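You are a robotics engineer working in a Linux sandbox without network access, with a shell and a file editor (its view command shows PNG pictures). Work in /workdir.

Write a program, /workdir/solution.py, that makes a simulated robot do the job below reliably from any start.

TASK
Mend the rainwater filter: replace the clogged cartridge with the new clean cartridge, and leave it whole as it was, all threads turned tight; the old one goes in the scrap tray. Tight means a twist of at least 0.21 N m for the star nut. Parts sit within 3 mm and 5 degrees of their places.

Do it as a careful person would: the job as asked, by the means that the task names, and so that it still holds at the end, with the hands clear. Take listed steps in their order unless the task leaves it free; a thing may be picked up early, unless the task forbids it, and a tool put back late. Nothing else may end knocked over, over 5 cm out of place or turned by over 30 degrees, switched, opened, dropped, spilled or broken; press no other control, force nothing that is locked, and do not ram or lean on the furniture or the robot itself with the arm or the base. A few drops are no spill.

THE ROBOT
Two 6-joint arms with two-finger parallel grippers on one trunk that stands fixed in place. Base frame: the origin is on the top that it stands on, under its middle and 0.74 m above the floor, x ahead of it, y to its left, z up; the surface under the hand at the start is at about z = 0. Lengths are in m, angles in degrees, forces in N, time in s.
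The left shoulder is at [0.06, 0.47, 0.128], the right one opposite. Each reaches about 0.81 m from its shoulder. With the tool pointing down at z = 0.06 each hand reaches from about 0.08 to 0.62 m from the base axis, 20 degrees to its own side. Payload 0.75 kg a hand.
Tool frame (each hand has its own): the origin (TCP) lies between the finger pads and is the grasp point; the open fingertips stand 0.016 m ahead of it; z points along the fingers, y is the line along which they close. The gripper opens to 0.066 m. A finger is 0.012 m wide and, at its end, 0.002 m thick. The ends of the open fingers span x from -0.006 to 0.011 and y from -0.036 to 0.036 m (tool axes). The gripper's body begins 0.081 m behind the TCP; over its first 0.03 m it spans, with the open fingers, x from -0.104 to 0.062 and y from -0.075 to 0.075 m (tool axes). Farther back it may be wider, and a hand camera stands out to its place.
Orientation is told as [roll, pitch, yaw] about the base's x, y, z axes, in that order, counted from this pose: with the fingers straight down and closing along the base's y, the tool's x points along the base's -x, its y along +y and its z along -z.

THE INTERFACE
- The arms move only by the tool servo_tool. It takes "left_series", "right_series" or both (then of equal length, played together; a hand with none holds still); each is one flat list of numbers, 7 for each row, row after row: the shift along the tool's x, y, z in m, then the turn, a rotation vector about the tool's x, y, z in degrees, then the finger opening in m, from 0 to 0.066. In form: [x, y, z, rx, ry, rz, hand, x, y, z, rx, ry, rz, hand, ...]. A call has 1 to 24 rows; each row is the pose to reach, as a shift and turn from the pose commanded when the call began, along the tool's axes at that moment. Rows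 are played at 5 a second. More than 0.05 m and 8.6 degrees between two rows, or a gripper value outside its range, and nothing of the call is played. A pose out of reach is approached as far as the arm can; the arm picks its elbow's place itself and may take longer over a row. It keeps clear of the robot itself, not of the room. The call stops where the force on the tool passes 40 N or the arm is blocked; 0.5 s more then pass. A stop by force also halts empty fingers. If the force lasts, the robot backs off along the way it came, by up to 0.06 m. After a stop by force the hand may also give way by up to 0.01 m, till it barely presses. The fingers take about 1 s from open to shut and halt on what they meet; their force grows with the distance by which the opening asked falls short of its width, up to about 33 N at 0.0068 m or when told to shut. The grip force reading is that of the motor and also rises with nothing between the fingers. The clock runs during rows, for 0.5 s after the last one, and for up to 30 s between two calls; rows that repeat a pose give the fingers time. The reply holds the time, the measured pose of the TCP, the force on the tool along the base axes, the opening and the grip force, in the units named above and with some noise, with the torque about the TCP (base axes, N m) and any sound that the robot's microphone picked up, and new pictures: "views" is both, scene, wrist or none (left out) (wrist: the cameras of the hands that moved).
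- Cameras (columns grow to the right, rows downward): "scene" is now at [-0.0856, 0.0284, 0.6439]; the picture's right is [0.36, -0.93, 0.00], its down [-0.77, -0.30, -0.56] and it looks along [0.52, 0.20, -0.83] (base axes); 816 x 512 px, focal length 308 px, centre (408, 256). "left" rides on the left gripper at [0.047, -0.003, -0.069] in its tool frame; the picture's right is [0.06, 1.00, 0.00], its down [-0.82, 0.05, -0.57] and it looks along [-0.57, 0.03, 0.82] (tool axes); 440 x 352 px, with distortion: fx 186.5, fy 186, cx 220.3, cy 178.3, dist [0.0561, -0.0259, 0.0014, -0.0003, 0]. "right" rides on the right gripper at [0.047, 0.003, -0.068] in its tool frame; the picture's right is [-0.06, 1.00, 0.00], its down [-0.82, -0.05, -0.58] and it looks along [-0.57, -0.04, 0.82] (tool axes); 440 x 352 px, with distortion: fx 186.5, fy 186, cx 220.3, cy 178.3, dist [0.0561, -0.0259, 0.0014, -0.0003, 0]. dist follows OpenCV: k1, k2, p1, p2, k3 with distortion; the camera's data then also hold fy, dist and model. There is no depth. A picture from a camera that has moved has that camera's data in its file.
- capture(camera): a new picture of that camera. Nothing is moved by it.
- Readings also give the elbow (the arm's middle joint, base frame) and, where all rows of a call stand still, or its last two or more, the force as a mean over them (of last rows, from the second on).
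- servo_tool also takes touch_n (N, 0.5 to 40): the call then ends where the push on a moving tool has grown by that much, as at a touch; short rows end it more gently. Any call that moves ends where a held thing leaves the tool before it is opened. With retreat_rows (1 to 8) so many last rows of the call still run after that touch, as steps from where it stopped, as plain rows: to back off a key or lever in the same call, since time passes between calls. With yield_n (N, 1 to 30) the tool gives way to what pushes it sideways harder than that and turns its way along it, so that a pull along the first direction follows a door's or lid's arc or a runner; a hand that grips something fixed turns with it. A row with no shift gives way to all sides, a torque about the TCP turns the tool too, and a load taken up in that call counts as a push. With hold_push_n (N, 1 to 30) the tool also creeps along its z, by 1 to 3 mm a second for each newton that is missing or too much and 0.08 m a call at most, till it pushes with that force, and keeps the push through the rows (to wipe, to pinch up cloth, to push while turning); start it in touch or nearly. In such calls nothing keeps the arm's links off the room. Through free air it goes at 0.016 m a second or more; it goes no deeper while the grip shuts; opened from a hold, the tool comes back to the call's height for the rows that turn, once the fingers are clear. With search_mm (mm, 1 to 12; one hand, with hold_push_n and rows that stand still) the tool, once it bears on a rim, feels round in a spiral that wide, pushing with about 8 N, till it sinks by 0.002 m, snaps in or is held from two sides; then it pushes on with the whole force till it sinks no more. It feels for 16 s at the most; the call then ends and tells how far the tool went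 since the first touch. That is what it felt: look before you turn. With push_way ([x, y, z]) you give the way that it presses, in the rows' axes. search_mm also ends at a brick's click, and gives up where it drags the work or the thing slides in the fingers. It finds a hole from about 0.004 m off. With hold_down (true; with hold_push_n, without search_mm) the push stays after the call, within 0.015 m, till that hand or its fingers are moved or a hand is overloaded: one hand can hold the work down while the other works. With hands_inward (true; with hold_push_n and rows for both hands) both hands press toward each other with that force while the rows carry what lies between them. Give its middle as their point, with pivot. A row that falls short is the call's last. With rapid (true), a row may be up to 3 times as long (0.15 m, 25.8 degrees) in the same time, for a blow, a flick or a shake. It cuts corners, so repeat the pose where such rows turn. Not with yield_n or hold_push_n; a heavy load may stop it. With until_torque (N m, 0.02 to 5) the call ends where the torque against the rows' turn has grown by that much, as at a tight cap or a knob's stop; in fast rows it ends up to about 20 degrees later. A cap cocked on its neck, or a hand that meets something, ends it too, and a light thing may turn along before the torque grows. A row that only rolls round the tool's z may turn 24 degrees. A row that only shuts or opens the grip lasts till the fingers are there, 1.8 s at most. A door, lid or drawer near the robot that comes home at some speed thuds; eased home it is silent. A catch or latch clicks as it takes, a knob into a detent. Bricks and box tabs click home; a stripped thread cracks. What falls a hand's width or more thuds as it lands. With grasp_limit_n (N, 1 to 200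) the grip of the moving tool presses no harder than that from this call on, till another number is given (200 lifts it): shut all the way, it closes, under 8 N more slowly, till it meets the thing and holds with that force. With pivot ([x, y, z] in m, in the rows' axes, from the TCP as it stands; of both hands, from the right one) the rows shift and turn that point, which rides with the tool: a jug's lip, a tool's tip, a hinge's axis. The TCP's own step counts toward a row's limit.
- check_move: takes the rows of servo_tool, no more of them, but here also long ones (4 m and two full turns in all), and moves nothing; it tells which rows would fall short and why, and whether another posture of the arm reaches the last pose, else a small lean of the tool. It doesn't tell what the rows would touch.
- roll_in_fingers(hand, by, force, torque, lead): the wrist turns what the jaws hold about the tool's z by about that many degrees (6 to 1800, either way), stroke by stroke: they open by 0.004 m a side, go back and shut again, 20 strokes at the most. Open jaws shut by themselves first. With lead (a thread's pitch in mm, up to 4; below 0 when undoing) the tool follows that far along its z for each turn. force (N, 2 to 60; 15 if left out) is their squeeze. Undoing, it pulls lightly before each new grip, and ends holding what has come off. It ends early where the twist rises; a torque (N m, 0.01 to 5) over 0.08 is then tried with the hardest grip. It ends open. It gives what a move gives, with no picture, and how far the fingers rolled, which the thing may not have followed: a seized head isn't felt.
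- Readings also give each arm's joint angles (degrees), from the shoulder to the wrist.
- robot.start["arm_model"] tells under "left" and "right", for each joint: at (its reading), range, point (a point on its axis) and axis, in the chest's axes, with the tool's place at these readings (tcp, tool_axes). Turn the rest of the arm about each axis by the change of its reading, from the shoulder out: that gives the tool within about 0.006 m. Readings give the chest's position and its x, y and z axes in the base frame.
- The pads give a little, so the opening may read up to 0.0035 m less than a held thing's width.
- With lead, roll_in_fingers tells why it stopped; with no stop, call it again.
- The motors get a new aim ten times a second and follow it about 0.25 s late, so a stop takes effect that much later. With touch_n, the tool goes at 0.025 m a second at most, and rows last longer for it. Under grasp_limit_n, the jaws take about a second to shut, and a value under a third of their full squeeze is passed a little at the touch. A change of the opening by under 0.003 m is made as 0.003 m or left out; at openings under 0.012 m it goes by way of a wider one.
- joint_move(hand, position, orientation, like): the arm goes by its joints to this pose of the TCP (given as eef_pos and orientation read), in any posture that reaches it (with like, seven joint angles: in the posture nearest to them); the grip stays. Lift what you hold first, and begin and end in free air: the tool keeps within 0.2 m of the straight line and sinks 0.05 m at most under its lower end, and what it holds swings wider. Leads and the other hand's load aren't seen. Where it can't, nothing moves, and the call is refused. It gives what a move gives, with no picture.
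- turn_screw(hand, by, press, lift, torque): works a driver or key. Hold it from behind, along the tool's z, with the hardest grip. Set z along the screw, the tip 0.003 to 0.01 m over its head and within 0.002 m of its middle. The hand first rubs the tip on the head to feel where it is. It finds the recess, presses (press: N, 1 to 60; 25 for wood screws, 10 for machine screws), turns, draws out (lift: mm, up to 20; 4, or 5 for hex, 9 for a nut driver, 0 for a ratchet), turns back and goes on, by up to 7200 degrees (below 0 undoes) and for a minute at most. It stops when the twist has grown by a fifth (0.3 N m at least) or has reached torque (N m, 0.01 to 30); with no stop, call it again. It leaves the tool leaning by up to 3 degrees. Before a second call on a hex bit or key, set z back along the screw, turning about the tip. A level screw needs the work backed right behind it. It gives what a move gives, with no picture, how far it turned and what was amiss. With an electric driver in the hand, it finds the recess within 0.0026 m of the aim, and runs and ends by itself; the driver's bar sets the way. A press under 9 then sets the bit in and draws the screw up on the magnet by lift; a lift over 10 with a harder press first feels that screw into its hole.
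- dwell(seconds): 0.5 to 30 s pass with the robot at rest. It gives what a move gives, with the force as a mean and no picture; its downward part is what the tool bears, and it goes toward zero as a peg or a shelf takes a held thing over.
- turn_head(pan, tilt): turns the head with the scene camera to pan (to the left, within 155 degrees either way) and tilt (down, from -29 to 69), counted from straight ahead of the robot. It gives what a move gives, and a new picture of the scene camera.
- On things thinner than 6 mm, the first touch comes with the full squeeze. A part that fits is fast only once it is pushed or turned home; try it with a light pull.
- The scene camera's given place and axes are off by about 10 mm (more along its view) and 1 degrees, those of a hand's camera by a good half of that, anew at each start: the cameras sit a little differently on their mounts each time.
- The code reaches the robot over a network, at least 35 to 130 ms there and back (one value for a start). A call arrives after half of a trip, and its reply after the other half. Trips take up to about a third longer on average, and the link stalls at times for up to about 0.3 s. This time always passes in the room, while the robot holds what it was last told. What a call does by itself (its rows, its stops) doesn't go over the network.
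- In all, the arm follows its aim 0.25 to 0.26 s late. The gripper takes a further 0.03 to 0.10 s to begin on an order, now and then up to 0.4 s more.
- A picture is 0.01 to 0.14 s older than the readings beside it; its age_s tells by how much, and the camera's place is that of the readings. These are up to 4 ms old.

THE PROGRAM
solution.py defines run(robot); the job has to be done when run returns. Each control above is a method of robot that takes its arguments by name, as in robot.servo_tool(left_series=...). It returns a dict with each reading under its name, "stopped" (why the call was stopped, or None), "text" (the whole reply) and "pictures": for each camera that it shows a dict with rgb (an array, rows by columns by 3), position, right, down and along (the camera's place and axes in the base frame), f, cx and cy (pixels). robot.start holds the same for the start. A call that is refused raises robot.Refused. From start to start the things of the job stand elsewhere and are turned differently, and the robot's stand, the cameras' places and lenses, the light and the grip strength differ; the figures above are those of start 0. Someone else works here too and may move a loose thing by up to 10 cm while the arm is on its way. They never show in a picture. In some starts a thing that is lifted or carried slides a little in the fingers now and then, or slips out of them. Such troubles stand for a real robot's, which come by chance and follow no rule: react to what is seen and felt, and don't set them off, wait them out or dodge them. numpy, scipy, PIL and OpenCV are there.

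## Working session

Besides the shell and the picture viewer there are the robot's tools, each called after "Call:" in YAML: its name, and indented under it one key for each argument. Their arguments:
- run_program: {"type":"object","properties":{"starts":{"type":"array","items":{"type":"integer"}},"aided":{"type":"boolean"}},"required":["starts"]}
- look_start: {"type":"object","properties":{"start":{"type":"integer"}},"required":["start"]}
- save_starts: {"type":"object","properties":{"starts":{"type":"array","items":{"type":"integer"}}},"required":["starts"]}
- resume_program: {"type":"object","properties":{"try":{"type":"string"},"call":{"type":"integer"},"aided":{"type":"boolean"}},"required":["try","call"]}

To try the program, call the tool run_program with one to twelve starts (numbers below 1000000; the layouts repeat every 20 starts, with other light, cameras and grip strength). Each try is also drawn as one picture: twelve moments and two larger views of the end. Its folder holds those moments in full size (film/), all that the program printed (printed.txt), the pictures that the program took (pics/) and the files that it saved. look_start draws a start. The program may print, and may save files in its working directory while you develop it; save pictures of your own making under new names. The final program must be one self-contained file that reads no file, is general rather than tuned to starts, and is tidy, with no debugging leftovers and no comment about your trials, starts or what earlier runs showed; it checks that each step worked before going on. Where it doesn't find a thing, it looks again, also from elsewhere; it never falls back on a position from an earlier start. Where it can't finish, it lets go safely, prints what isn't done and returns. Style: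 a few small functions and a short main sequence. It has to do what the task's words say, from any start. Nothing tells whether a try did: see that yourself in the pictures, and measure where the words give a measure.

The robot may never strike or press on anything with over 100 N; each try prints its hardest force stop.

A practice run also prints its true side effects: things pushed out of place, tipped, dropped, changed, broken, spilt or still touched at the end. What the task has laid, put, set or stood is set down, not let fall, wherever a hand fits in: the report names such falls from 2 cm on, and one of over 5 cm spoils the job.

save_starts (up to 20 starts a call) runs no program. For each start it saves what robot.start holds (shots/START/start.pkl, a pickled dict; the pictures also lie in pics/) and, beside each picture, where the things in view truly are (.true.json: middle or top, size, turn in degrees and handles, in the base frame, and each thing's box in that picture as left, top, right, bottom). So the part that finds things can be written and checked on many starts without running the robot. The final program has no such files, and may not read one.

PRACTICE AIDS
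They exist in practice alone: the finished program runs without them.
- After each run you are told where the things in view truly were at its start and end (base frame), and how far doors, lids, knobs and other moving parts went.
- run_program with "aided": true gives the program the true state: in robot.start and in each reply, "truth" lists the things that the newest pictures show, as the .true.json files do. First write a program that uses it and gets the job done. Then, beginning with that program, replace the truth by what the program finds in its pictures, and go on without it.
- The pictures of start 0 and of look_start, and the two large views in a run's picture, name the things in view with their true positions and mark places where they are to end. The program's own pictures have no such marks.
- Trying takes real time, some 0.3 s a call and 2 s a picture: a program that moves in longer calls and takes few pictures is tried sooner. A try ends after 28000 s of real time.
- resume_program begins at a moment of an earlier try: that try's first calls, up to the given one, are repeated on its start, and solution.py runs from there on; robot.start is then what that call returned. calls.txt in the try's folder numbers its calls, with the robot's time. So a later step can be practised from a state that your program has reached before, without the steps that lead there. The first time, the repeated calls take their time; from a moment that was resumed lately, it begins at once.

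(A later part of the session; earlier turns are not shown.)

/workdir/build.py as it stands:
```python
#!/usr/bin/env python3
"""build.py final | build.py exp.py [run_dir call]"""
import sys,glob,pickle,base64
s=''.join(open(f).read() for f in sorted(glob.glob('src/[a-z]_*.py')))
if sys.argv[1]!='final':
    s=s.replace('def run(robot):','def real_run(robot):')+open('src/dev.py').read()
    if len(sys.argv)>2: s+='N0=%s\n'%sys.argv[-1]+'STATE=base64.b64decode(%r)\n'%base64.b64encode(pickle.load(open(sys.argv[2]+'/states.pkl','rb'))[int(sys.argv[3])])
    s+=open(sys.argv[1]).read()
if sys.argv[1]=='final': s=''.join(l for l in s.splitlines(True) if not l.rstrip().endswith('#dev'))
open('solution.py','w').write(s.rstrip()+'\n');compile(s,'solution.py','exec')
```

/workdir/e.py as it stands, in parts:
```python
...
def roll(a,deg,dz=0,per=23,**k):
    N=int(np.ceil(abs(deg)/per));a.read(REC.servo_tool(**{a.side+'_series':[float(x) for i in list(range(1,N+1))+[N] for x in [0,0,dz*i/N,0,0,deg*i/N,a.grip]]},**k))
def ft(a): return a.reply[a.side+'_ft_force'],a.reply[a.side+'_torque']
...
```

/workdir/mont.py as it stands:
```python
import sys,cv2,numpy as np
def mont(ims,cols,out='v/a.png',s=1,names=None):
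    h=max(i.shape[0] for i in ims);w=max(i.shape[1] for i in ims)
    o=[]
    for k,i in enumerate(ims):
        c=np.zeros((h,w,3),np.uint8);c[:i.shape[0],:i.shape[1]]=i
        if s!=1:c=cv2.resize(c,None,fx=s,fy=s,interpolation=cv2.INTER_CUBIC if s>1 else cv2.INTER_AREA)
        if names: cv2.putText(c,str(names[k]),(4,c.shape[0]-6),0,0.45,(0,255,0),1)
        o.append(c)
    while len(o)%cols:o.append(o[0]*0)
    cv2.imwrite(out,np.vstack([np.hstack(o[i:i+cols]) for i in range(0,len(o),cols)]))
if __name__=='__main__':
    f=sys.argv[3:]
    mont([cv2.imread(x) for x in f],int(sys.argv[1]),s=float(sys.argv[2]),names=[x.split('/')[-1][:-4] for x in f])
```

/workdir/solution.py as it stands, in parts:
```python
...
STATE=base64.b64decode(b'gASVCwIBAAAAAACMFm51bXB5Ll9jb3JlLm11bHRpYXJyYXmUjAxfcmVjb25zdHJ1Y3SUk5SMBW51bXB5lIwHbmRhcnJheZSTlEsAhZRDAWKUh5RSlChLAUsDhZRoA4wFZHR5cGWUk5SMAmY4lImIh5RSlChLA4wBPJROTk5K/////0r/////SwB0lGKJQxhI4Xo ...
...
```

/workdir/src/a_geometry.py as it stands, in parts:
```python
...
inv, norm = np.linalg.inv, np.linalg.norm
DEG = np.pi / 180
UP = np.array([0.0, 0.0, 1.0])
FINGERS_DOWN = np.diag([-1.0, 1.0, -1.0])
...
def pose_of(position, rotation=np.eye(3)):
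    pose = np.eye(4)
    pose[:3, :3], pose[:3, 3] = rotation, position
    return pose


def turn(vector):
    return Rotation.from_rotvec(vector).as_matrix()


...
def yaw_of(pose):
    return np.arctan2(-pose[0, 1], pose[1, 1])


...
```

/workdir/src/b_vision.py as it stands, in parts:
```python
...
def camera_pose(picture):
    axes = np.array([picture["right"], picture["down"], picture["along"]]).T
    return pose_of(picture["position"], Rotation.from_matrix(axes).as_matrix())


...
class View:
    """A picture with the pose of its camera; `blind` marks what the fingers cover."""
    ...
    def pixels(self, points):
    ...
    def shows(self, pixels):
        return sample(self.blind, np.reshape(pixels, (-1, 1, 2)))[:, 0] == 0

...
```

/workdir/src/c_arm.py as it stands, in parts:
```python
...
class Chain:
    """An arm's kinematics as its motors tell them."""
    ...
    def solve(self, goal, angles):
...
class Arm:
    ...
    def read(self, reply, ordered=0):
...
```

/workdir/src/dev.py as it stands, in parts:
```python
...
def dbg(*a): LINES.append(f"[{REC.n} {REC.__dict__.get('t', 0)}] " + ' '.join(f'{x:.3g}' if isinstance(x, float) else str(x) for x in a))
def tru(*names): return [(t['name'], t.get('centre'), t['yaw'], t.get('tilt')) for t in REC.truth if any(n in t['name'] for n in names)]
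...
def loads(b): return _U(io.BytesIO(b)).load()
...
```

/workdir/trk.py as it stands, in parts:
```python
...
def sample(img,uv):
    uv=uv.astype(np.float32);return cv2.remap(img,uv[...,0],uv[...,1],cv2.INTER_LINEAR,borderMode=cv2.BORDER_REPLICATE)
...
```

```bash
cd /workdir; cat > d.sh <<'E'
#!/bin/bash
grep -v 'look \|settle' runs/$1*/dbg.txt | sed 's/; the commanded pose.*//; s/  */ /g' | cut -c1-${2:-250}
E
chmod +x d.sh; ./d.sh 010
```

```text
[607 838.1] nut 0.946 -7.84
[609 840.0] part l 1 52 [-0.13 0.45 0.18 0.27 -0.15 -0.01] at [159.26 192.95 33.55 0.28 -0.13 -7.85] tcp [159.17 192.91 72.65] [-0.1, 0.3, 2.7] [('clean cartridge', [0.27, 0.029, 0.053], 178.0, 0), ('leaf strainer', [0.269, 0.03, 0.081], -91.0, 13), 
[617 853.9] open 0.0295
[618 853.9] part l 1 28 [ 0.53 0.49 -0.45 -0.61 0.62 -0.12] at [159.51 193.83 32.71 -0.28 0.52 -7.97] tcp [158.71 193.81 32.07] [1.0, -2.0, 7.1] [('clean cartridge', [0.27, 0.029, 0.053], 178.0, 0), ('leaf strainer', [0.269, 0.03, 0.081], -91.0, 13),
[622 862.3] part l 0.929 28 [-0.09 -0.04 0.1 0.63 -0.12 0.31] at [269.88 112.61 194.97 -0.23 -0.23 60.29] tcp [269.68 111.9 194.23] [-3.4, 5.6, -3.1] [('clean cartridge', [0.27, 0.029, 0.053], 178.0, 0), ('leaf strainer', [0.269, 0.03, 0.081], -91.0,
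[624 864.5] part l 1 28 [ 0.04 -0.03 -0.02 -0.25 0.13 -0.66] at [270.33 111.35 170.98 -0.16 0.22 59.91] tcp [270.1 110.68 170.26] [0.9, -0.9, 3.3] [('clean cartridge', [0.27, 0.029, 0.053], 178.0, 0), ('leaf strainer', [0.269, 0.03, 0.081], -91.0, 13
[626 866.6] part l 1 28 [-0.09 -0.01 0.05 -0.22 -0.3 -0.18] at [270.05 111.79 170.89 -0.19 -0.25 59.75] tcp [269.91 111.14 170.12] [0.4, -0.3, 3.4] [('clean cartridge', [0.27, 0.029, 0.053], 178.0, 0), ('leaf strainer', [0.269, 0.03, 0.081], -91.0, 1
[627 866.6] > servo_tool stopped in row 9 (left hand): the force on the tool changed by as much as was asked
[628 869.3] part l 0.964 28 [ 0.03 -0.1 -0.19 0.26 -0. 0.11] at [269.66 111.18 163.19 -0.06 -0.16 59.85] tcp [269.49 110.62 162.61] [0.7, -0.9, 1.7] [('clean cartridge', [0.27, 0.029, 0.053], 178.0, 0), ('leaf strainer', [0.269, 0.03, 0.081], -91.0, 
[629 873.5] turned 0 [270.63 111.71 163.22] -179 ([-0.7, 1.4, -2.9], [0.0, -0.14, 0.04])
[630 873.5] part l 1 28 [ 0.03 0.18 -0.18 -0.98 -0.43 -0.24] at [ 269.29 111.93 164.13 0.87 0.39 -179.98] tcp [269.84 111.89 163.74] [-0.7, 1.4, -2.9] [('clean cartridge', [0.27, 0.029, 0.053], 178.0, 0), ('leaf strainer', [0.269, 0.03, 0.081], -91.0
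[631 874.9] pull 0.506 ([-3.6, 3.9, -12.2], [-0.31, -0.15, 0.06])
[637 885.0] grip 0.0295 ([-0.9, 2.7, 2.8], [-0.08, -0.11, 0.03])
[638 888.1] turned 1 [269.79 111.63 162.7 ] -179 ([1.8, -1.4, 5.0], [0.33, 0.13, 0.07])
[639 888.1] part l 1 28 [ 0.1 0.18 -0.75 -0.27 -0.11 0.67] at [ 269.46 112.09 163.35 0.88 0.27 -179.51] tcp [269.03 112.15 163.24] [1.8, -1.4, 5.0] [('clean cartridge', [0.27, 0.029, 0.053], 178.0, 0), ('leaf strainer', [0.269, 0.03, 0.081], -91.0, 1
[640 889.5] pull 0.495 ([-4.2, 6.7, -8.3], [-0.42, -0.29, 0.05])
[649 905.3] grip 0.0294 ([-1.4, 2.5, 1.1], [-0.09, -0.23, -0.01])
[650 909.6] turned 2 [270.35 111.77 160.14] -179 ([0.7, -1.7, 2.1], [0.16, -0.15, 0.03])
[651 909.6] part l 1 28 [-0.03 0.01 -0.71 0.01 -0.26 -0.09] at [ 269.43 112.1 162.64 1.29 0.29 -179.6 ] tcp [269.63 112.08 160.69] [0.7, -1.7, 2.1] [('clean cartridge', [0.27, 0.029, 0.053], 178.0, 0), ('leaf strainer', [0.269, 0.03, 0.081], -91.0, 1
[652 910.9] pull 0.621 ([-3.2, 4.5, -5.9], [-0.26, -0.2, 0.04])
[658 921.3] grip 0.0295 ([0.7, -1.4, 5.8], [0.07, 0.13, -0.02])
[659 925.5] turned 3 [270.43 111.87 161.86] -179 ([0.0, 1.0, 6.2], [0.26, 0.2, 0.08])
[665 937.7] grip 0.0295 ([-0.6, 0.7, 4.4], [0.14, 0.29, -0.03])
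[666 942.0] turned 4 [270.52 111.69 159.96] -179 ([1.2, 0.2, 1.9], [0.35, 0.13, 0.05])
[670 949.3] grip 0.0294 ([-1.5, 2.8, 3.1], [-0.09, -0.15, 0.05])
[671 952.4] turned 5 [270.53 111.7 158.47] -179 ([1.3, -3.1, 9.0], [0.36, 0.05, 0.03])
[679 968.2] grip 0.0294 ([0.2, 0.0, 4.3], [-0.01, 0.26, -0.02])
[680 972.8] turned 6 [269.63 111.8 158.97] -179 ([-0.6, 2.4, 4.2], [0.03, 0.03, 0.04])
[688 988.5] grip 0.0294 ([2.8, -3.1, 9.2], [0.42, 0.28, -0.01])
[689 992.4] turned 7 [269.32 111.82 157.26] -179 ([-2.3, 4.8, 3.1], [-0.16, -0.02, 0.1])
[697 1007.9] grip 0.0295 ([1.0, -0.9, 3.9], [0.05, -0.09, 0.01])
[698 1010.9] turned 8 [270.23 111.71 157.47] -179 ([0.3, 0.4, 3.4], [0.37, 0.1, 0.07])
[702 1018.1] grip 0.029 ([-1.0, 0.5, 0.6], [-0.06, 0.14, -0.03])
[703 1022.8] turned 9 [271.22 111.85 153.08] -179 ([3.3, -6.4, 5.3], [0.61, 0.06, 0.03])
[708 1032.1] grip 0.0295 ([-1.0, 0.8, 3.2], [-0.03, -0.16, -0.01])
[709 1032.1] > servo_tool stopped in row 7 (left hand): the torque grew by the amount asked
[709 1035.3] turned 10 [269.91 112.63 156.05] -79.1 ([-1.0, 1.5, 0.6], [-0.15, -0.01, -0.13])
[709 1035.3] checkpoint
[710 1036.4] tight -80.4 0.0295 ([2.0, -4.0, 1.4], [0.23, 0.1, 0.08])
[711 1037.4] tight -83.3 0.0295 ([-1.7, 3.0, -1.2], [-0.07, -0.19, 0.14])
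[712 1038.5] tight -85.9 0.0295 ([0.9, -3.2, 1.7], [0.15, -0.16, 0.18])
[713 1039.6] tight -88.7 0.0295 ([0.6, -1.2, 0.0], [0.09, -0.18, 0.21])
[714 1040.6] tight -91.4 0.0295 ([-1.2, 0.7, -1.0], [0.02, -0.17, 0.26])
[715 1041.7] tight -94.2 0.0295 ([-1.3, 0.4, -0.5], [0.03, -0.17, 0.29])
[716 1042.8] tight -97 0.0295 ([-1.2, 2.0, -3.4], [-0.13, -0.29, 0.3])
[717 1043.8] tight -99.9 0.0295 ([-1.6, 0.1, -0.8], [-0.01, 0.11, 0.32])
[718 1043.8] part l 0.462 39 [ 5.02 -0.95 -0.72 -0.87 -0.97 -1.01] at [274.45 111.15 161.92 -2.81 1.08 179.37] tcp [269.85 112.68 154.97] [-1.6, 0.1, -0.8] [('clean cartridge', [0.27, 0.029, 0.053], 178.0, 0), ('leaf strainer', [0.269, 0.03, 0.081], 
```

```bash
cd /workdir; python - <<'E'
import pickle
for r in ('009','010'):
    st,log=pickle.load(open(f'runs/{r}_start0/log.pkl','rb'))
    n0={'009':503,'010':602}[r]
    last=None
    for i,(k,a,o) in enumerate(log):
        t=o.get('truth')
        if t:
            s=[(x['name'],x.get('centre'),x['yaw'],x.get('tilt')) for x in t if any(n in x['name'] for n in ('strainer','cover','clean'))]
            if s!=last and (r=='010' or n0+i>565):print(n0+i+1,k,s)
            last=s
E
ls runs/010_start0; python mont.py 3 0.7 runs/010_start0/o{606,622,630,651,718}.jpg runs/009_start0/o601.jpg
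```

```text
567 capture [('clean cartridge', [0.27, 0.029, 0.053], 179.0, 0), ('leaf strainer', [0.269, 0.03, 0.119], -89.0, 1), ('filter cover', [0.418, 0.16, 0.049], -90.0, 0)]
568 servo_tool [('clean cartridge', [0.27, 0.029, 0.053], 179.0, 0), ('leaf strainer', [0.268, 0.029, 0.085], -90.0, 2), ('filter cover', [0.418, 0.16, 0.049], -90.0, 0)]
570 servo_tool [('clean cartridge', [0.27, 0.029, 0.053], 179.0, 0), ('leaf strainer', [0.268, 0.029, 0.076], -89.0, 0), ('filter cover', [0.418, 0.16, 0.049], -90.0, 0)]
581 servo_tool [('clean cartridge', [0.27, 0.029, 0.053], 179.0, 0), ('leaf strainer', [0.268, 0.029, 0.076], -89.0, 0), ('filter cover', [0.418, 0.161, 0.049], -90.0, 0)]
583 servo_tool [('clean cartridge', [0.27, 0.029, 0.053], 179.0, 0), ('leaf strainer', [0.268, 0.029, 0.076], -89.0, 0), ('filter cover', [0.416, 0.161, 0.194], -90.0, 0)]
584 servo_tool [('clean cartridge', [0.27, 0.029, 0.053], 179.0, 0), ('leaf strainer', [0.268, 0.029, 0.076], -89.0, 0), ('filter cover', [0.266, 0.03, 0.194], -90.0, 0)]
586 servo_tool [('clean cartridge', [0.27, 0.029, 0.053], 179.0, 0), ('leaf strainer', [0.268, 0.029, 0.076], -89.0, 0), ('filter cover', [0.272, 0.029, 0.166], -90.0, 0)]
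588 servo_tool [('clean cartridge', [0.27, 0.029, 0.053], 179.0, 0), ('leaf strainer', [0.268, 0.029, 0.076], -89.0, 0), ('filter cover', [0.27, 0.03, 0.17], -90.0, 1)]
589 servo_tool [('clean cartridge', [0.27, 0.029, 0.053], 179.0, 0), ('leaf strainer', [0.268, 0.029, 0.076], -89.0, 0), ('filter cover', [0.27, 0.031, 0.17], -90.0, 0)]
591 servo_tool [('clean cartridge', [0.27, 0.029, 0.053], 179.0, 0), ('leaf strainer', [0.268, 0.029, 0.076], -89.0, 0), ('filter cover', [0.27, 0.03, 0.162], -90.0, 0)]
592 capture [('clean cartridge', [0.27, 0.029, 0.053], 179.0, 0), ('leaf strainer', [0.268, 0.029, 0.076], -89.0, 0), ('filter cover', [0.27, 0.03, 0.161], -90.0, 0)]
593 servo_tool [('clean cartridge', [0.27, 0.029, 0.053], 179.0, 0), ('leaf strainer', [0.268, 0.029, 0.076], -89.0, 0), ('filter cover', [0.27, 0.03, 0.112], -90.0, 0)]
595 servo_tool [('clean cartridge', [0.27, 0.029, 0.053], 179.0, 0), ('leaf strainer', [0.268, 0.029, 0.076], -89.0, 0), ('filter cover', [0.269, 0.031, 0.101], -90.0, 0)]
597 servo_tool [('clean cartridge', [0.27, 0.029, 0.053], 179.0, 0), ('leaf strainer', [0.268, 0.029, 0.076], -89.0, 0), ('filter cover', [0.269, 0.031, 0.095], -90.0, 0)]
603 servo_tool [('clean cartridge', [0.27, 0.029, 0.053], 178.0, 0), ('leaf strainer', [0.269, 0.03, 0.081], -91.0, 13), ('filter cover', [0.27, 0.03, 0.098], -91.0, 3)]
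703 servo_tool [('clean cartridge', [0.27, 0.029, 0.053], 178.0, 0), ('leaf strainer', [0.269, 0.03, 0.081], -91.0, 13), ('filter cover', [0.269, 0.03, 0.098], -91.0, 3)]
709 servo_tool [('clean cartridge', [0.27, 0.029, 0.053], 178.0, 0), ('leaf strainer', [0.269, 0.03, 0.081], -91.0, 13), ('filter cover', [0.269, 0.03, 0.098], -90.0, 3)]
calls.txt
dbg.txt
film
film.png
log.pkl
o605.jpg
o609.jpg
o618.jpg
o622.jpg
o624.jpg
o626.jpg
o628.jpg
o630.jpg
o639.jpg
o651.jpg
o718.jpg
pics
printed.txt
solution.py
states.pkl[ WARN:0@0.012] global loadsave.cpp:275 findDecoder imread_('runs/010_start0/o606.jpg'): can't open/read file: check file path/integrity
Traceback (most recent call last):
  File "/workdir/mont.py", line 14, in <module>
    mont([cv2.imread(x) for x in f],int(sys.argv[1]),s=float(sys.argv[2]),names=[x.split('/')[-1][:-4] for x in f])
    ~~~~^^^^^^^^^^^^^^^^^^^^^^^^^^^^^^^^^^^^^^^^^^^^^^^^^^^^^^^^^^^^^^^^^^^^^^^^^^^^^^^^^^^^^^^^^^^^^^^^^^^^^^^^^^^
  File "/workdir/mont.py", line 3, in mont
    h=max(i.shape[0] for i in ims);w=max(i.shape[1] for i in ims)
  File "/workdir/mont.py", line 3, in <genexpr>
    h=max(i.shape[0] for i in ims);w=max(i.shape[1] for i in ims)
          ^^^^^^^
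AttributeError: 'NoneType' object has no attribute 'shape'
```

View /workdir/v/a.png

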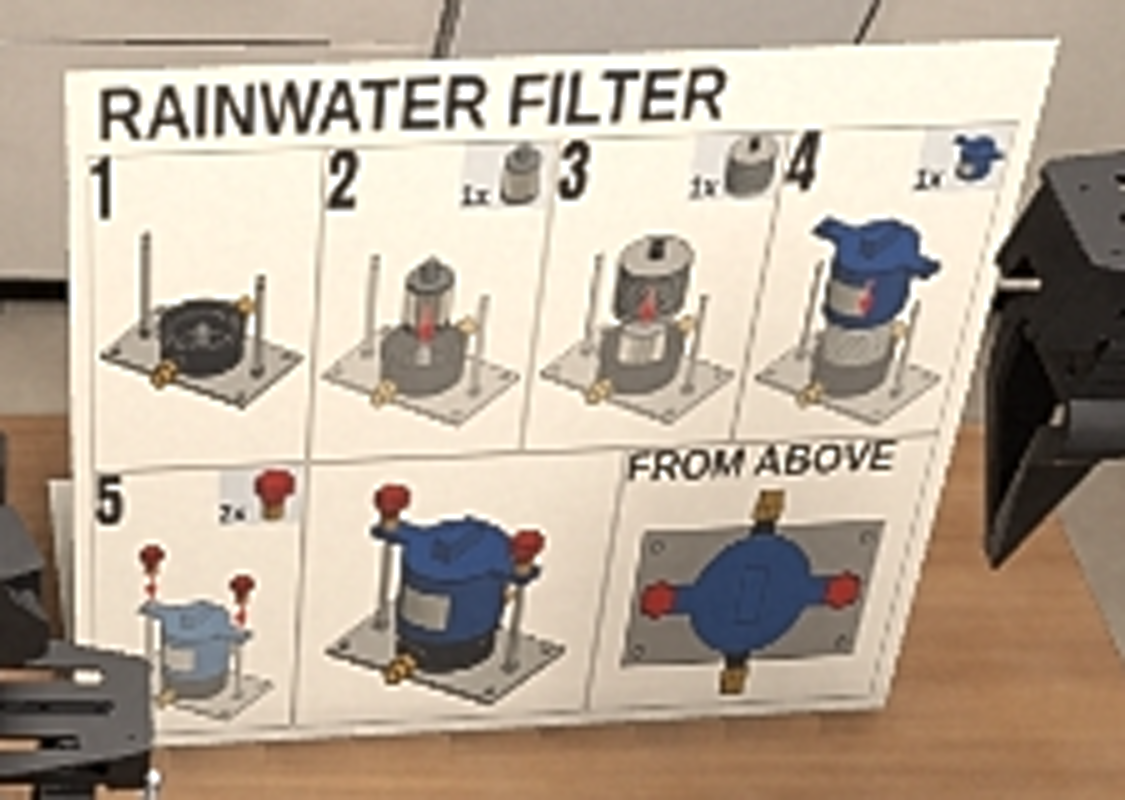

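```bash
cd /workdir
cat > e8.py <<'E'
def experiment(robot):
    F,parts,A=S=loads(STATE);L,R=A;L.read(robot.start)
    for i in range(26):
        roll(L,3,per=3);dbg('tight',yaw_of(L.pose)/DEG,L.opening,ft(L)[1][2],L.reply['left_finger_force'],tru('nut')[0])
    for i in range(8):
        roll(L,-3,per=3);dbg('back',yaw_of(L.pose)/DEG,L.opening,ft(L)[1][2],tru('nut')[0])
E
cat e_common.py e8.py > e.py; ./build.py e.py runs/010_start0 709
```

```text
(no output)
```

Call:
resume_program:
  try: "runs/010_start0"
  call: 709
  aided: true

```text
start 0: the program ran to its end; ended at 1072 s after 34 calls; force stops 0; side effects: filter nut0 is still touched; picture: runs/011_start0/film.png
truly, at the start (base frame, m): clean cartridge middle [0.246, -0.156, 0.039], turned 179.0 degrees; filter cover middle [0.27, 0.03, 0.095], turned -90.0 degrees; star nut middle [0.27, 0.112, 0.143], turned -90.0 degrees; star nut middle [0.27, -0.052, 0.143], turned -90.0 degrees; scrap top [0.344, 0.344, 0.004], turned -69.0 degrees; leaflet middle [0.491, -0.23, 0.133], turned -86.0 degrees; scrap tray middle [0.344, 0.344, 0.018], turned -69.0 degrees
truly, at the end (base frame, m): filter cover middle [0.27, 0.03, 0.098], turned -90.0 degrees; star nut middle [0.27, 0.112, 0.142], turned 23.0 degrees; star nut middle [0.13, -0.133, 0.019], turned 20.0 degrees; clogged cartridge middle [0.362, 0.345, 0.043], turned -76.0 degrees; scrap top [0.344, 0.344, 0.004], turned -69.0 degrees; scrap tray middle [0.344, 0.344, 0.018], turned -69.0 degrees; leaflet middle [0.491, -0.23, 0.133], turned -86.0 degrees
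```

```bash
cd /workdir; ./d.sh 011
```

```text
[710 1036.4] tight -80.4 0.0295 0.04 32.8 ('star nut', [0.27, 0.112, 0.142], 76.0, 0)
[711 1037.4] tight -83.3 0.0295 0.16 33 ('star nut', [0.27, 0.112, 0.142], 73.0, 0)
[712 1038.5] tight -85.9 0.0295 0.2 32.6 ('star nut', [0.27, 0.112, 0.142], 70.0, 0)
[713 1039.5] tight -88.7 0.0295 0.26 32.6 ('star nut', [0.27, 0.112, 0.142], 67.0, 0)
[714 1040.6] tight -91.4 0.0295 0.26 33 ('star nut', [0.27, 0.112, 0.142], 65.0, 0)
[715 1041.7] tight -94.2 0.0295 0.27 32.5 ('star nut', [0.27, 0.112, 0.142], 62.0, 0)
[716 1042.8] tight -97 0.0295 0.25 33.2 ('star nut', [0.27, 0.112, 0.142], 59.0, 0)
[717 1043.8] tight -99.9 0.0295 0.3 32.7 ('star nut', [0.27, 0.112, 0.142], 56.0, 0)
[718 1044.9] tight -103 0.0295 0.36 33.1 ('star nut', [0.27, 0.112, 0.142], 53.0, 0)
[719 1045.9] tight -106 0.0295 0.39 33.1 ('star nut', [0.27, 0.112, 0.142], 50.0, 0)
[720 1047.0] tight -108 0.0295 0.32 32.6 ('star nut', [0.27, 0.112, 0.142], 48.0, 0)
[721 1048.0] tight -111 0.0295 0.37 33.4 ('star nut', [0.27, 0.112, 0.142], 45.0, 0)
[722 1049.1] tight -114 0.0295 0.34 32.7 ('star nut', [0.27, 0.112, 0.142], 42.0, 0)
[723 1050.1] tight -117 0.0295 0.37 32.9 ('star nut', [0.27, 0.112, 0.142], 39.0, 0)
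[724 1051.2] tight -120 0.0295 0.36 32.8 ('star nut', [0.27, 0.112, 0.142], 36.0, 0)
[725 1052.3] tight -123 0.0295 0.41 32.9 ('star nut', [0.27, 0.112, 0.142], 34.0, 0)
[726 1053.3] tight -126 0.0295 0.48 33.3 ('star nut', [0.27, 0.112, 0.142], 31.0, 0)
[727 1054.3] tight -129 0.0295 0.47 33.2 ('star nut', [0.27, 0.112, 0.142], 28.0, 0)
[728 1055.5] tight -132 0.0295 0.5 33 ('star nut', [0.27, 0.112, 0.142], 25.0, 0)
[729 1056.5] tight -135 0.0295 0.52 33.1 ('star nut', [0.27, 0.112, 0.142], 22.0, 0)
[730 1057.7] tight -138 0.0295 0.47 33.1 ('star nut', [0.27, 0.112, 0.142], 19.0, 0)
[731 1058.8] tight -140 0.0295 0.57 33 ('star nut', [0.27, 0.112, 0.142], 16.0, 0)
[732 1059.9] tight -143 0.0295 0.58 33 ('star nut', [0.27, 0.112, 0.142], 14.0, 0)
[733 1060.9] tight -146 0.0295 0.63 32.6 ('star nut', [0.27, 0.112, 0.142], 11.0, 0)
[734 1062.1] tight -149 0.0295 0.61 33.3 ('star nut', [0.27, 0.112, 0.142], 8.0, 1)
[735 1063.2] tight -152 0.0295 0.63 33.7 ('star nut', [0.27, 0.112, 0.142], 5.0, 1)
[736 1064.3] back -152 0.0295 0.17 ('star nut', [0.27, 0.112, 0.142], 5.0, 1)
[737 1065.4] back -151 0.0295 0.01 ('star nut', [0.27, 0.112, 0.142], 6.0, 0)
[738 1066.4] back -148 0.0295 -0.08 ('star nut', [0.27, 0.112, 0.142], 10.0, 0)
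[739 1067.5] back -145 0.0295 -0.09 ('star nut', [0.27, 0.112, 0.142], 13.0, 0)
[740 1068.5] back -142 0.0295 -0.16 ('star nut', [0.27, 0.112, 0.142], 15.0, 0)
[741 1069.6] back -140 0.0295 -0.23 ('star nut', [0.27, 0.112, 0.142], 17.0, 0)
[742 1070.6] back -137 0.0295 -0.26 ('star nut', [0.27, 0.112, 0.142], 20.0, 0)
[743 1071.7] back -134 0.0295 -0.19 ('star nut', [0.27, 0.112, 0.142], 23.0, 0)
```

```bash
cd /workdir
cat > t10.py <<'E'
from dims import *
import json
for s in range(20):
    st=pickle.load(open(f'shots/{s}/start.pkl','rb'))
    T={}
    for f in ('scene','left','right'):
        for t in json.load(open(f'shots/{s}/pics/000_{f}.true.json'))['things']:T[t['name']]=t
    g=lambda n:(*T[n]['centre'][:2],T[n]['yaw']) if n in T else None
    print(s,g('filter cover'),g('clean cartridge'),g('scrap tray'),g('leaflet'),np.array(st['left_eef_pos']),np.array(st['right_eef_pos']),np.array(st['chest position'])*1000)
for side in('left','right'):
    c=Chain(st,side);print(c.limits.T/DEG,c.points,c.tool[:3,3],norm(c.points[2]-c.points[1]),norm(c.points[4]-c.points[2]),norm(c.points[4]-c.tool[:3,3]),sep='\n')
for p in([.17,.33,.31],[.2,.36,.3],[.22,.4,.3],[.2,.3,.32],[.25,.45,.3]):
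    b=np.arctan2(p[1]-.47,p[0]-.06);c=Chain(st,'left');print(p,c.solve(pose_of(p,turn(UP*b)@FINGERS_DOWN),c.zero)/DEG)
E
python t10.py
```

```text
0 (0.27, 0.03, -90.0) (0.246, -0.156, 179.0) (0.344, 0.344, -69.0) (0.491, -0.23, -86.0) [0.31 0.17 0.29] [ 0.28 -0.07  0.29] [ -0.   -0.  127.9]
1 (0.22, -0.02, -90.0) (0.161, -0.222, -77.0) (0.267, 0.209, -64.0) (0.424, -0.306, -81.0) [0.28 0.07 0.29] [ 0.3  -0.19  0.29] [  0.2   0.1 127.9]
2 (0.27, 0.08, -90.0) (0.316, -0.127, 168.0) (0.27, 0.302, -73.0) None [0.29 0.21 0.29] [ 0.3  -0.47  0.33] [  0.    0.  127.9]
3 (0.17, -0.07, -90.0) (0.147, -0.268, -3.0) (0.295, 0.147, -53.0) (0.366, -0.272, -95.0) [0.4  0.47 0.29] [ 0.32 -0.27  0.29] [ -0.1  -0.  128.1]
4 (0.27, -0.02, -90.0) (0.283, -0.297, 180.0) (0.241, 0.234, -85.0) (0.463, -0.346, -86.0) [0.28 0.08 0.29] [ 0.3  -0.19  0.29] [ -0.    0.1 128. ]
5 (0.17, -0.02, -90.0) (0.04, -0.107, 143.0) (0.159, 0.232, -116.0) (0.335, -0.387, -75.0) [0.27 0.1  0.29] [ 0.27 -0.11  0.29] [  0.1  -0.  128.2]
6 (0.17, -0.07, -90.0) (0.182, -0.273, -100.0) None (0.383, -0.295, -81.0) [0.4  0.47 0.29] [ 0.36 -0.34  0.29] [  0.1  -0.  127.9]
7 (0.32, -0.07, -90.0) (0.336, -0.282, -78.0) (0.382, 0.201, -125.0) (0.546, -0.372, -81.0) [0.3  0.47 0.33] [ 0.3  -0.18  0.32] [ -0.1   0.1 127.9]
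8 (0.32, -0.07, -90.0) (0.182, -0.143, -51.0) (0.251, 0.167, -92.0) (0.542, -0.256, -95.0) [0.28 0.06 0.29] [ 0.3  -0.18  0.33] [  0.    0.1 127.9]
9 (0.17, -0.07, -90.0) (0.26, -0.235, -76.0) None (0.424, -0.342, -92.0) [0.4  0.47 0.29] [ 0.32 -0.27  0.29] [ -0.1  -0.1 127.9]
10 (0.22, -0.02, -90.0) (0.254, -0.191, 45.0) (0.192, 0.272, -72.0) (0.461, -0.221, -91.0) [0.28 0.08 0.29] [ 0.27 -0.11  0.29] [  0.   0. 128.]
11 (0.27, 0.08, -90.0) (0.282, -0.194, 179.0) (0.349, 0.353, -101.0) (0.513, -0.12, -90.0) [0.29 0.2  0.29] [ 0.28 -0.06  0.29] [ -0.2  -0.  127.7]
12 (0.27, 0.08, -90.0) (0.275, -0.111, 180.0) (0.391, 0.337, -115.0) None [0.29 0.3  0.35] [ 0.3  -0.47  0.33] [  0.1  -0.1 128.1]
13 (0.22, 0.03, -90.0) (0.203, -0.267, 163.0) (0.274, 0.26, -58.0) (0.438, -0.256, -82.0) [0.3  0.18 0.29] [ 0.27 -0.1   0.29] [  0.1   0.  127.8]
14 (0.22, -0.07, -90.0) (0.24, -0.273, -32.0) (0.261, 0.246, -112.0) (0.438, -0.353, -91.0) [0.3  0.47 0.32] [ 0.3  -0.18  0.32] [ -0.1  -0.2 128. ]
15 (0.27, -0.02, -90.0) (0.175, -0.178, -128.0) (0.225, 0.214, -81.0) (0.529, -0.209, -91.0) [0.26 0.12 0.29] [ 0.31 -0.17  0.33] [  0.1  -0.1 128.2]
16 (0.17, -0.02, -90.0) (0.154, -0.25, 119.0) (0.112, 0.216, -57.0) (0.394, -0.245, -94.0) [0.28 0.07 0.29] [ 0.31 -0.16  0.29] [ -0.1  -0.1 128. ]
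17 (0.22, -0.02, -90.0) (0.24, -0.203, 107.0) (0.36, 0.215, -58.0) (0.449, -0.235, -95.0) [0.27 0.11 0.29] [ 0.3  -0.18  0.29] [  0.1   0.2 127.9]
18 (0.17, -0.02, -90.0) (0.237, -0.217, -48.0) (0.114, 0.221, -56.0) (0.426, -0.218, -89.0) [0.27 0.1  0.29] [ 0.3  -0.19  0.29] [ -0.1   0.  128. ]
19 (0.17, -0.07, -90.0) (0.135, -0.233, 168.0) None (0.394, -0.228, -99.0) [0.3  0.47 0.32] [ 0.31 -0.28  0.32] [  0.  -0. 128.]
[[-175. -104.    2. -175. -105. -175.]
 [ 175.   70.  178.  175.  126.  175.]]
[[0.06 0.47 0.08]
 [0.06 0.47 0.13]
 [0.02 0.47 0.43]
 [0.21 0.47 0.49]
 [0.3  0.47 0.52]
 [0.3  0.47 0.42]]
[0.3  0.47 0.33]
0.3058696618984792
0.30000917194151316
0.19971714999036505
[[-175. -104.    2. -175. -105. -175.]
 [ 175.   70.  178.  175.  126.  175.]]
[[ 0.06 -0.47  0.08]
 [ 0.06 -0.47  0.13]
 [ 0.09 -0.45  0.43]
 [ 0.24 -0.33  0.49]
 [ 0.31 -0.28  0.52]
 [ 0.31 -0.28  0.41]]
[ 0.31 -0.28  0.32]
0.3058452550557998
0.30005075123094493
0.19981571509831555
[0.17, 0.33, 0.31] [ 51.84 -31.6  103.14   0.   108.51  -0.04]
[0.2, 0.36, 0.3] [ 38.15 -32.17 105.49   0.   106.72  -0.04]
[0.22, 0.4, 0.3] [ 23.62 -32.78 105.87   0.   106.95  -0.05]
[0.2, 0.3, 0.32] [ 50.52 -23.5   95.46   0.   108.08  -0.04]
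[0.25, 0.45, 0.3] [  5.99 -29.83 103.99   0.   105.88  -0.06]
```

```bash
cd /workdir && cat > t11.py <<'E'
from dims import *
import json
GRID=np.dstack([*np.mgrid[0.05:0.4:.01,-.35:.35:.01],np.zeros((35,70))])
ims=[]
for s in range(20):
    st=pickle.load(open(f'shots/{s}/start.pkl','rb'))
    for cam in ('scene',):
        p=st['pictures'][cam];v=View(p,camera_pose(p))
        L=np.log(v.smooth+8);px=v.pixels(GRID);w=np.median(sample(L,px)[v.shows(px).reshape(35,70)],0)
        T={t['name']:t for t in json.load(open(f'shots/{s}/pics/000_{cam}.true.json'))['things']}
        off=L-w;light=off.mean(2);ch=norm(off-light[...,None],axis=2)
        o=[]
        for n in('clean cartridge','scrap tray'):
            if n in T:
                b=T[n]['box'];pp=off[b[1]:b[3],b[0]:b[2]].reshape(-1,3);k=np.argsort(-pp[:,2] if n[0]=='c' else pp[:,2]-pp[:,1])[:len(pp)//4];o.append(pp[k].mean(0))
        print(s,np.exp(w)-8,*o)
        if s%3==0 or s in(7,11):
            im=v.rgb[...,::-1].copy();im[(ch<.09)&(abs(light)<.6)]=(0,160,0);im[(off[...,2]-off[...,0]>.25)&(off[...,2]>.3)]=(255,0,255);ims.append(im)
mont(ims,3,s=.7)
E
python t11.py
```

```text
0 [153.75 115.83  86.12] [0.18 0.42 0.68] [ 0.18  0.18 -1.19]
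1 [167.22 124.95  81.6 ] [0.15 0.36 0.66] [ 0.23  0.22 -0.98]
2 [159.71 126.15  94.71] [0.14 0.37 0.63] [ 0.02 -0.   -1.36]
3 [163.17 121.27  81.31] [0.14 0.36 0.66] [ 0.21  0.21 -0.81]
4 [142.33 103.07  65.75] [0.15 0.38 0.69] [ 0.14  0.12 -1.29]
5 [170.77 136.95  97.6 ] [0.29 0.51 0.81] [ 0.25  0.27 -0.81]
6 [138.41 112.03  87.47] [0.21 0.43 0.73]
7 [135.63 107.12  83.  ] [0.15 0.39 0.65] [ 0.3   0.32 -0.9 ]
8 [138.08 107.78  79.59] [0.11 0.34 0.64] [ 0.16  0.16 -1.09]
9 [138.3  108.34  76.13] [0.03 0.27 0.56]
10 [116.57  92.5   67.13] [0.19 0.44 0.72] [ 0.14  0.15 -1.19]
11 [124.15  94.41  68.53] [0.15 0.4  0.66] [ 0.12  0.12 -1.26]
12 [157.85 122.48  90.36] [0.19 0.41 0.67] [ 0.19  0.18 -1.1 ]
13 [135.54 105.93  77.96] [0.14 0.37 0.66] [ 0.26  0.27 -0.95]
14 [162.64 127.37  90.02] [0.16 0.39 0.69] [ 0.26  0.28 -0.99]
15 [132.59 104.04  75.59] [0.12 0.36 0.65] [ 0.15  0.14 -1.16]
16 [138.86 105.5   73.27] [0.19 0.41 0.72] [ 0.28  0.28 -0.82]
17 [154.52 121.87  83.6 ] [0.08 0.3  0.59] [ 0.19  0.18 -1.04]
18 [185.88 142.57  93.11] [0.08 0.28 0.6 ] [ 0.16  0.16 -0.86]
19 [151.41 112.35  76.38] [0.21 0.44 0.74]
```

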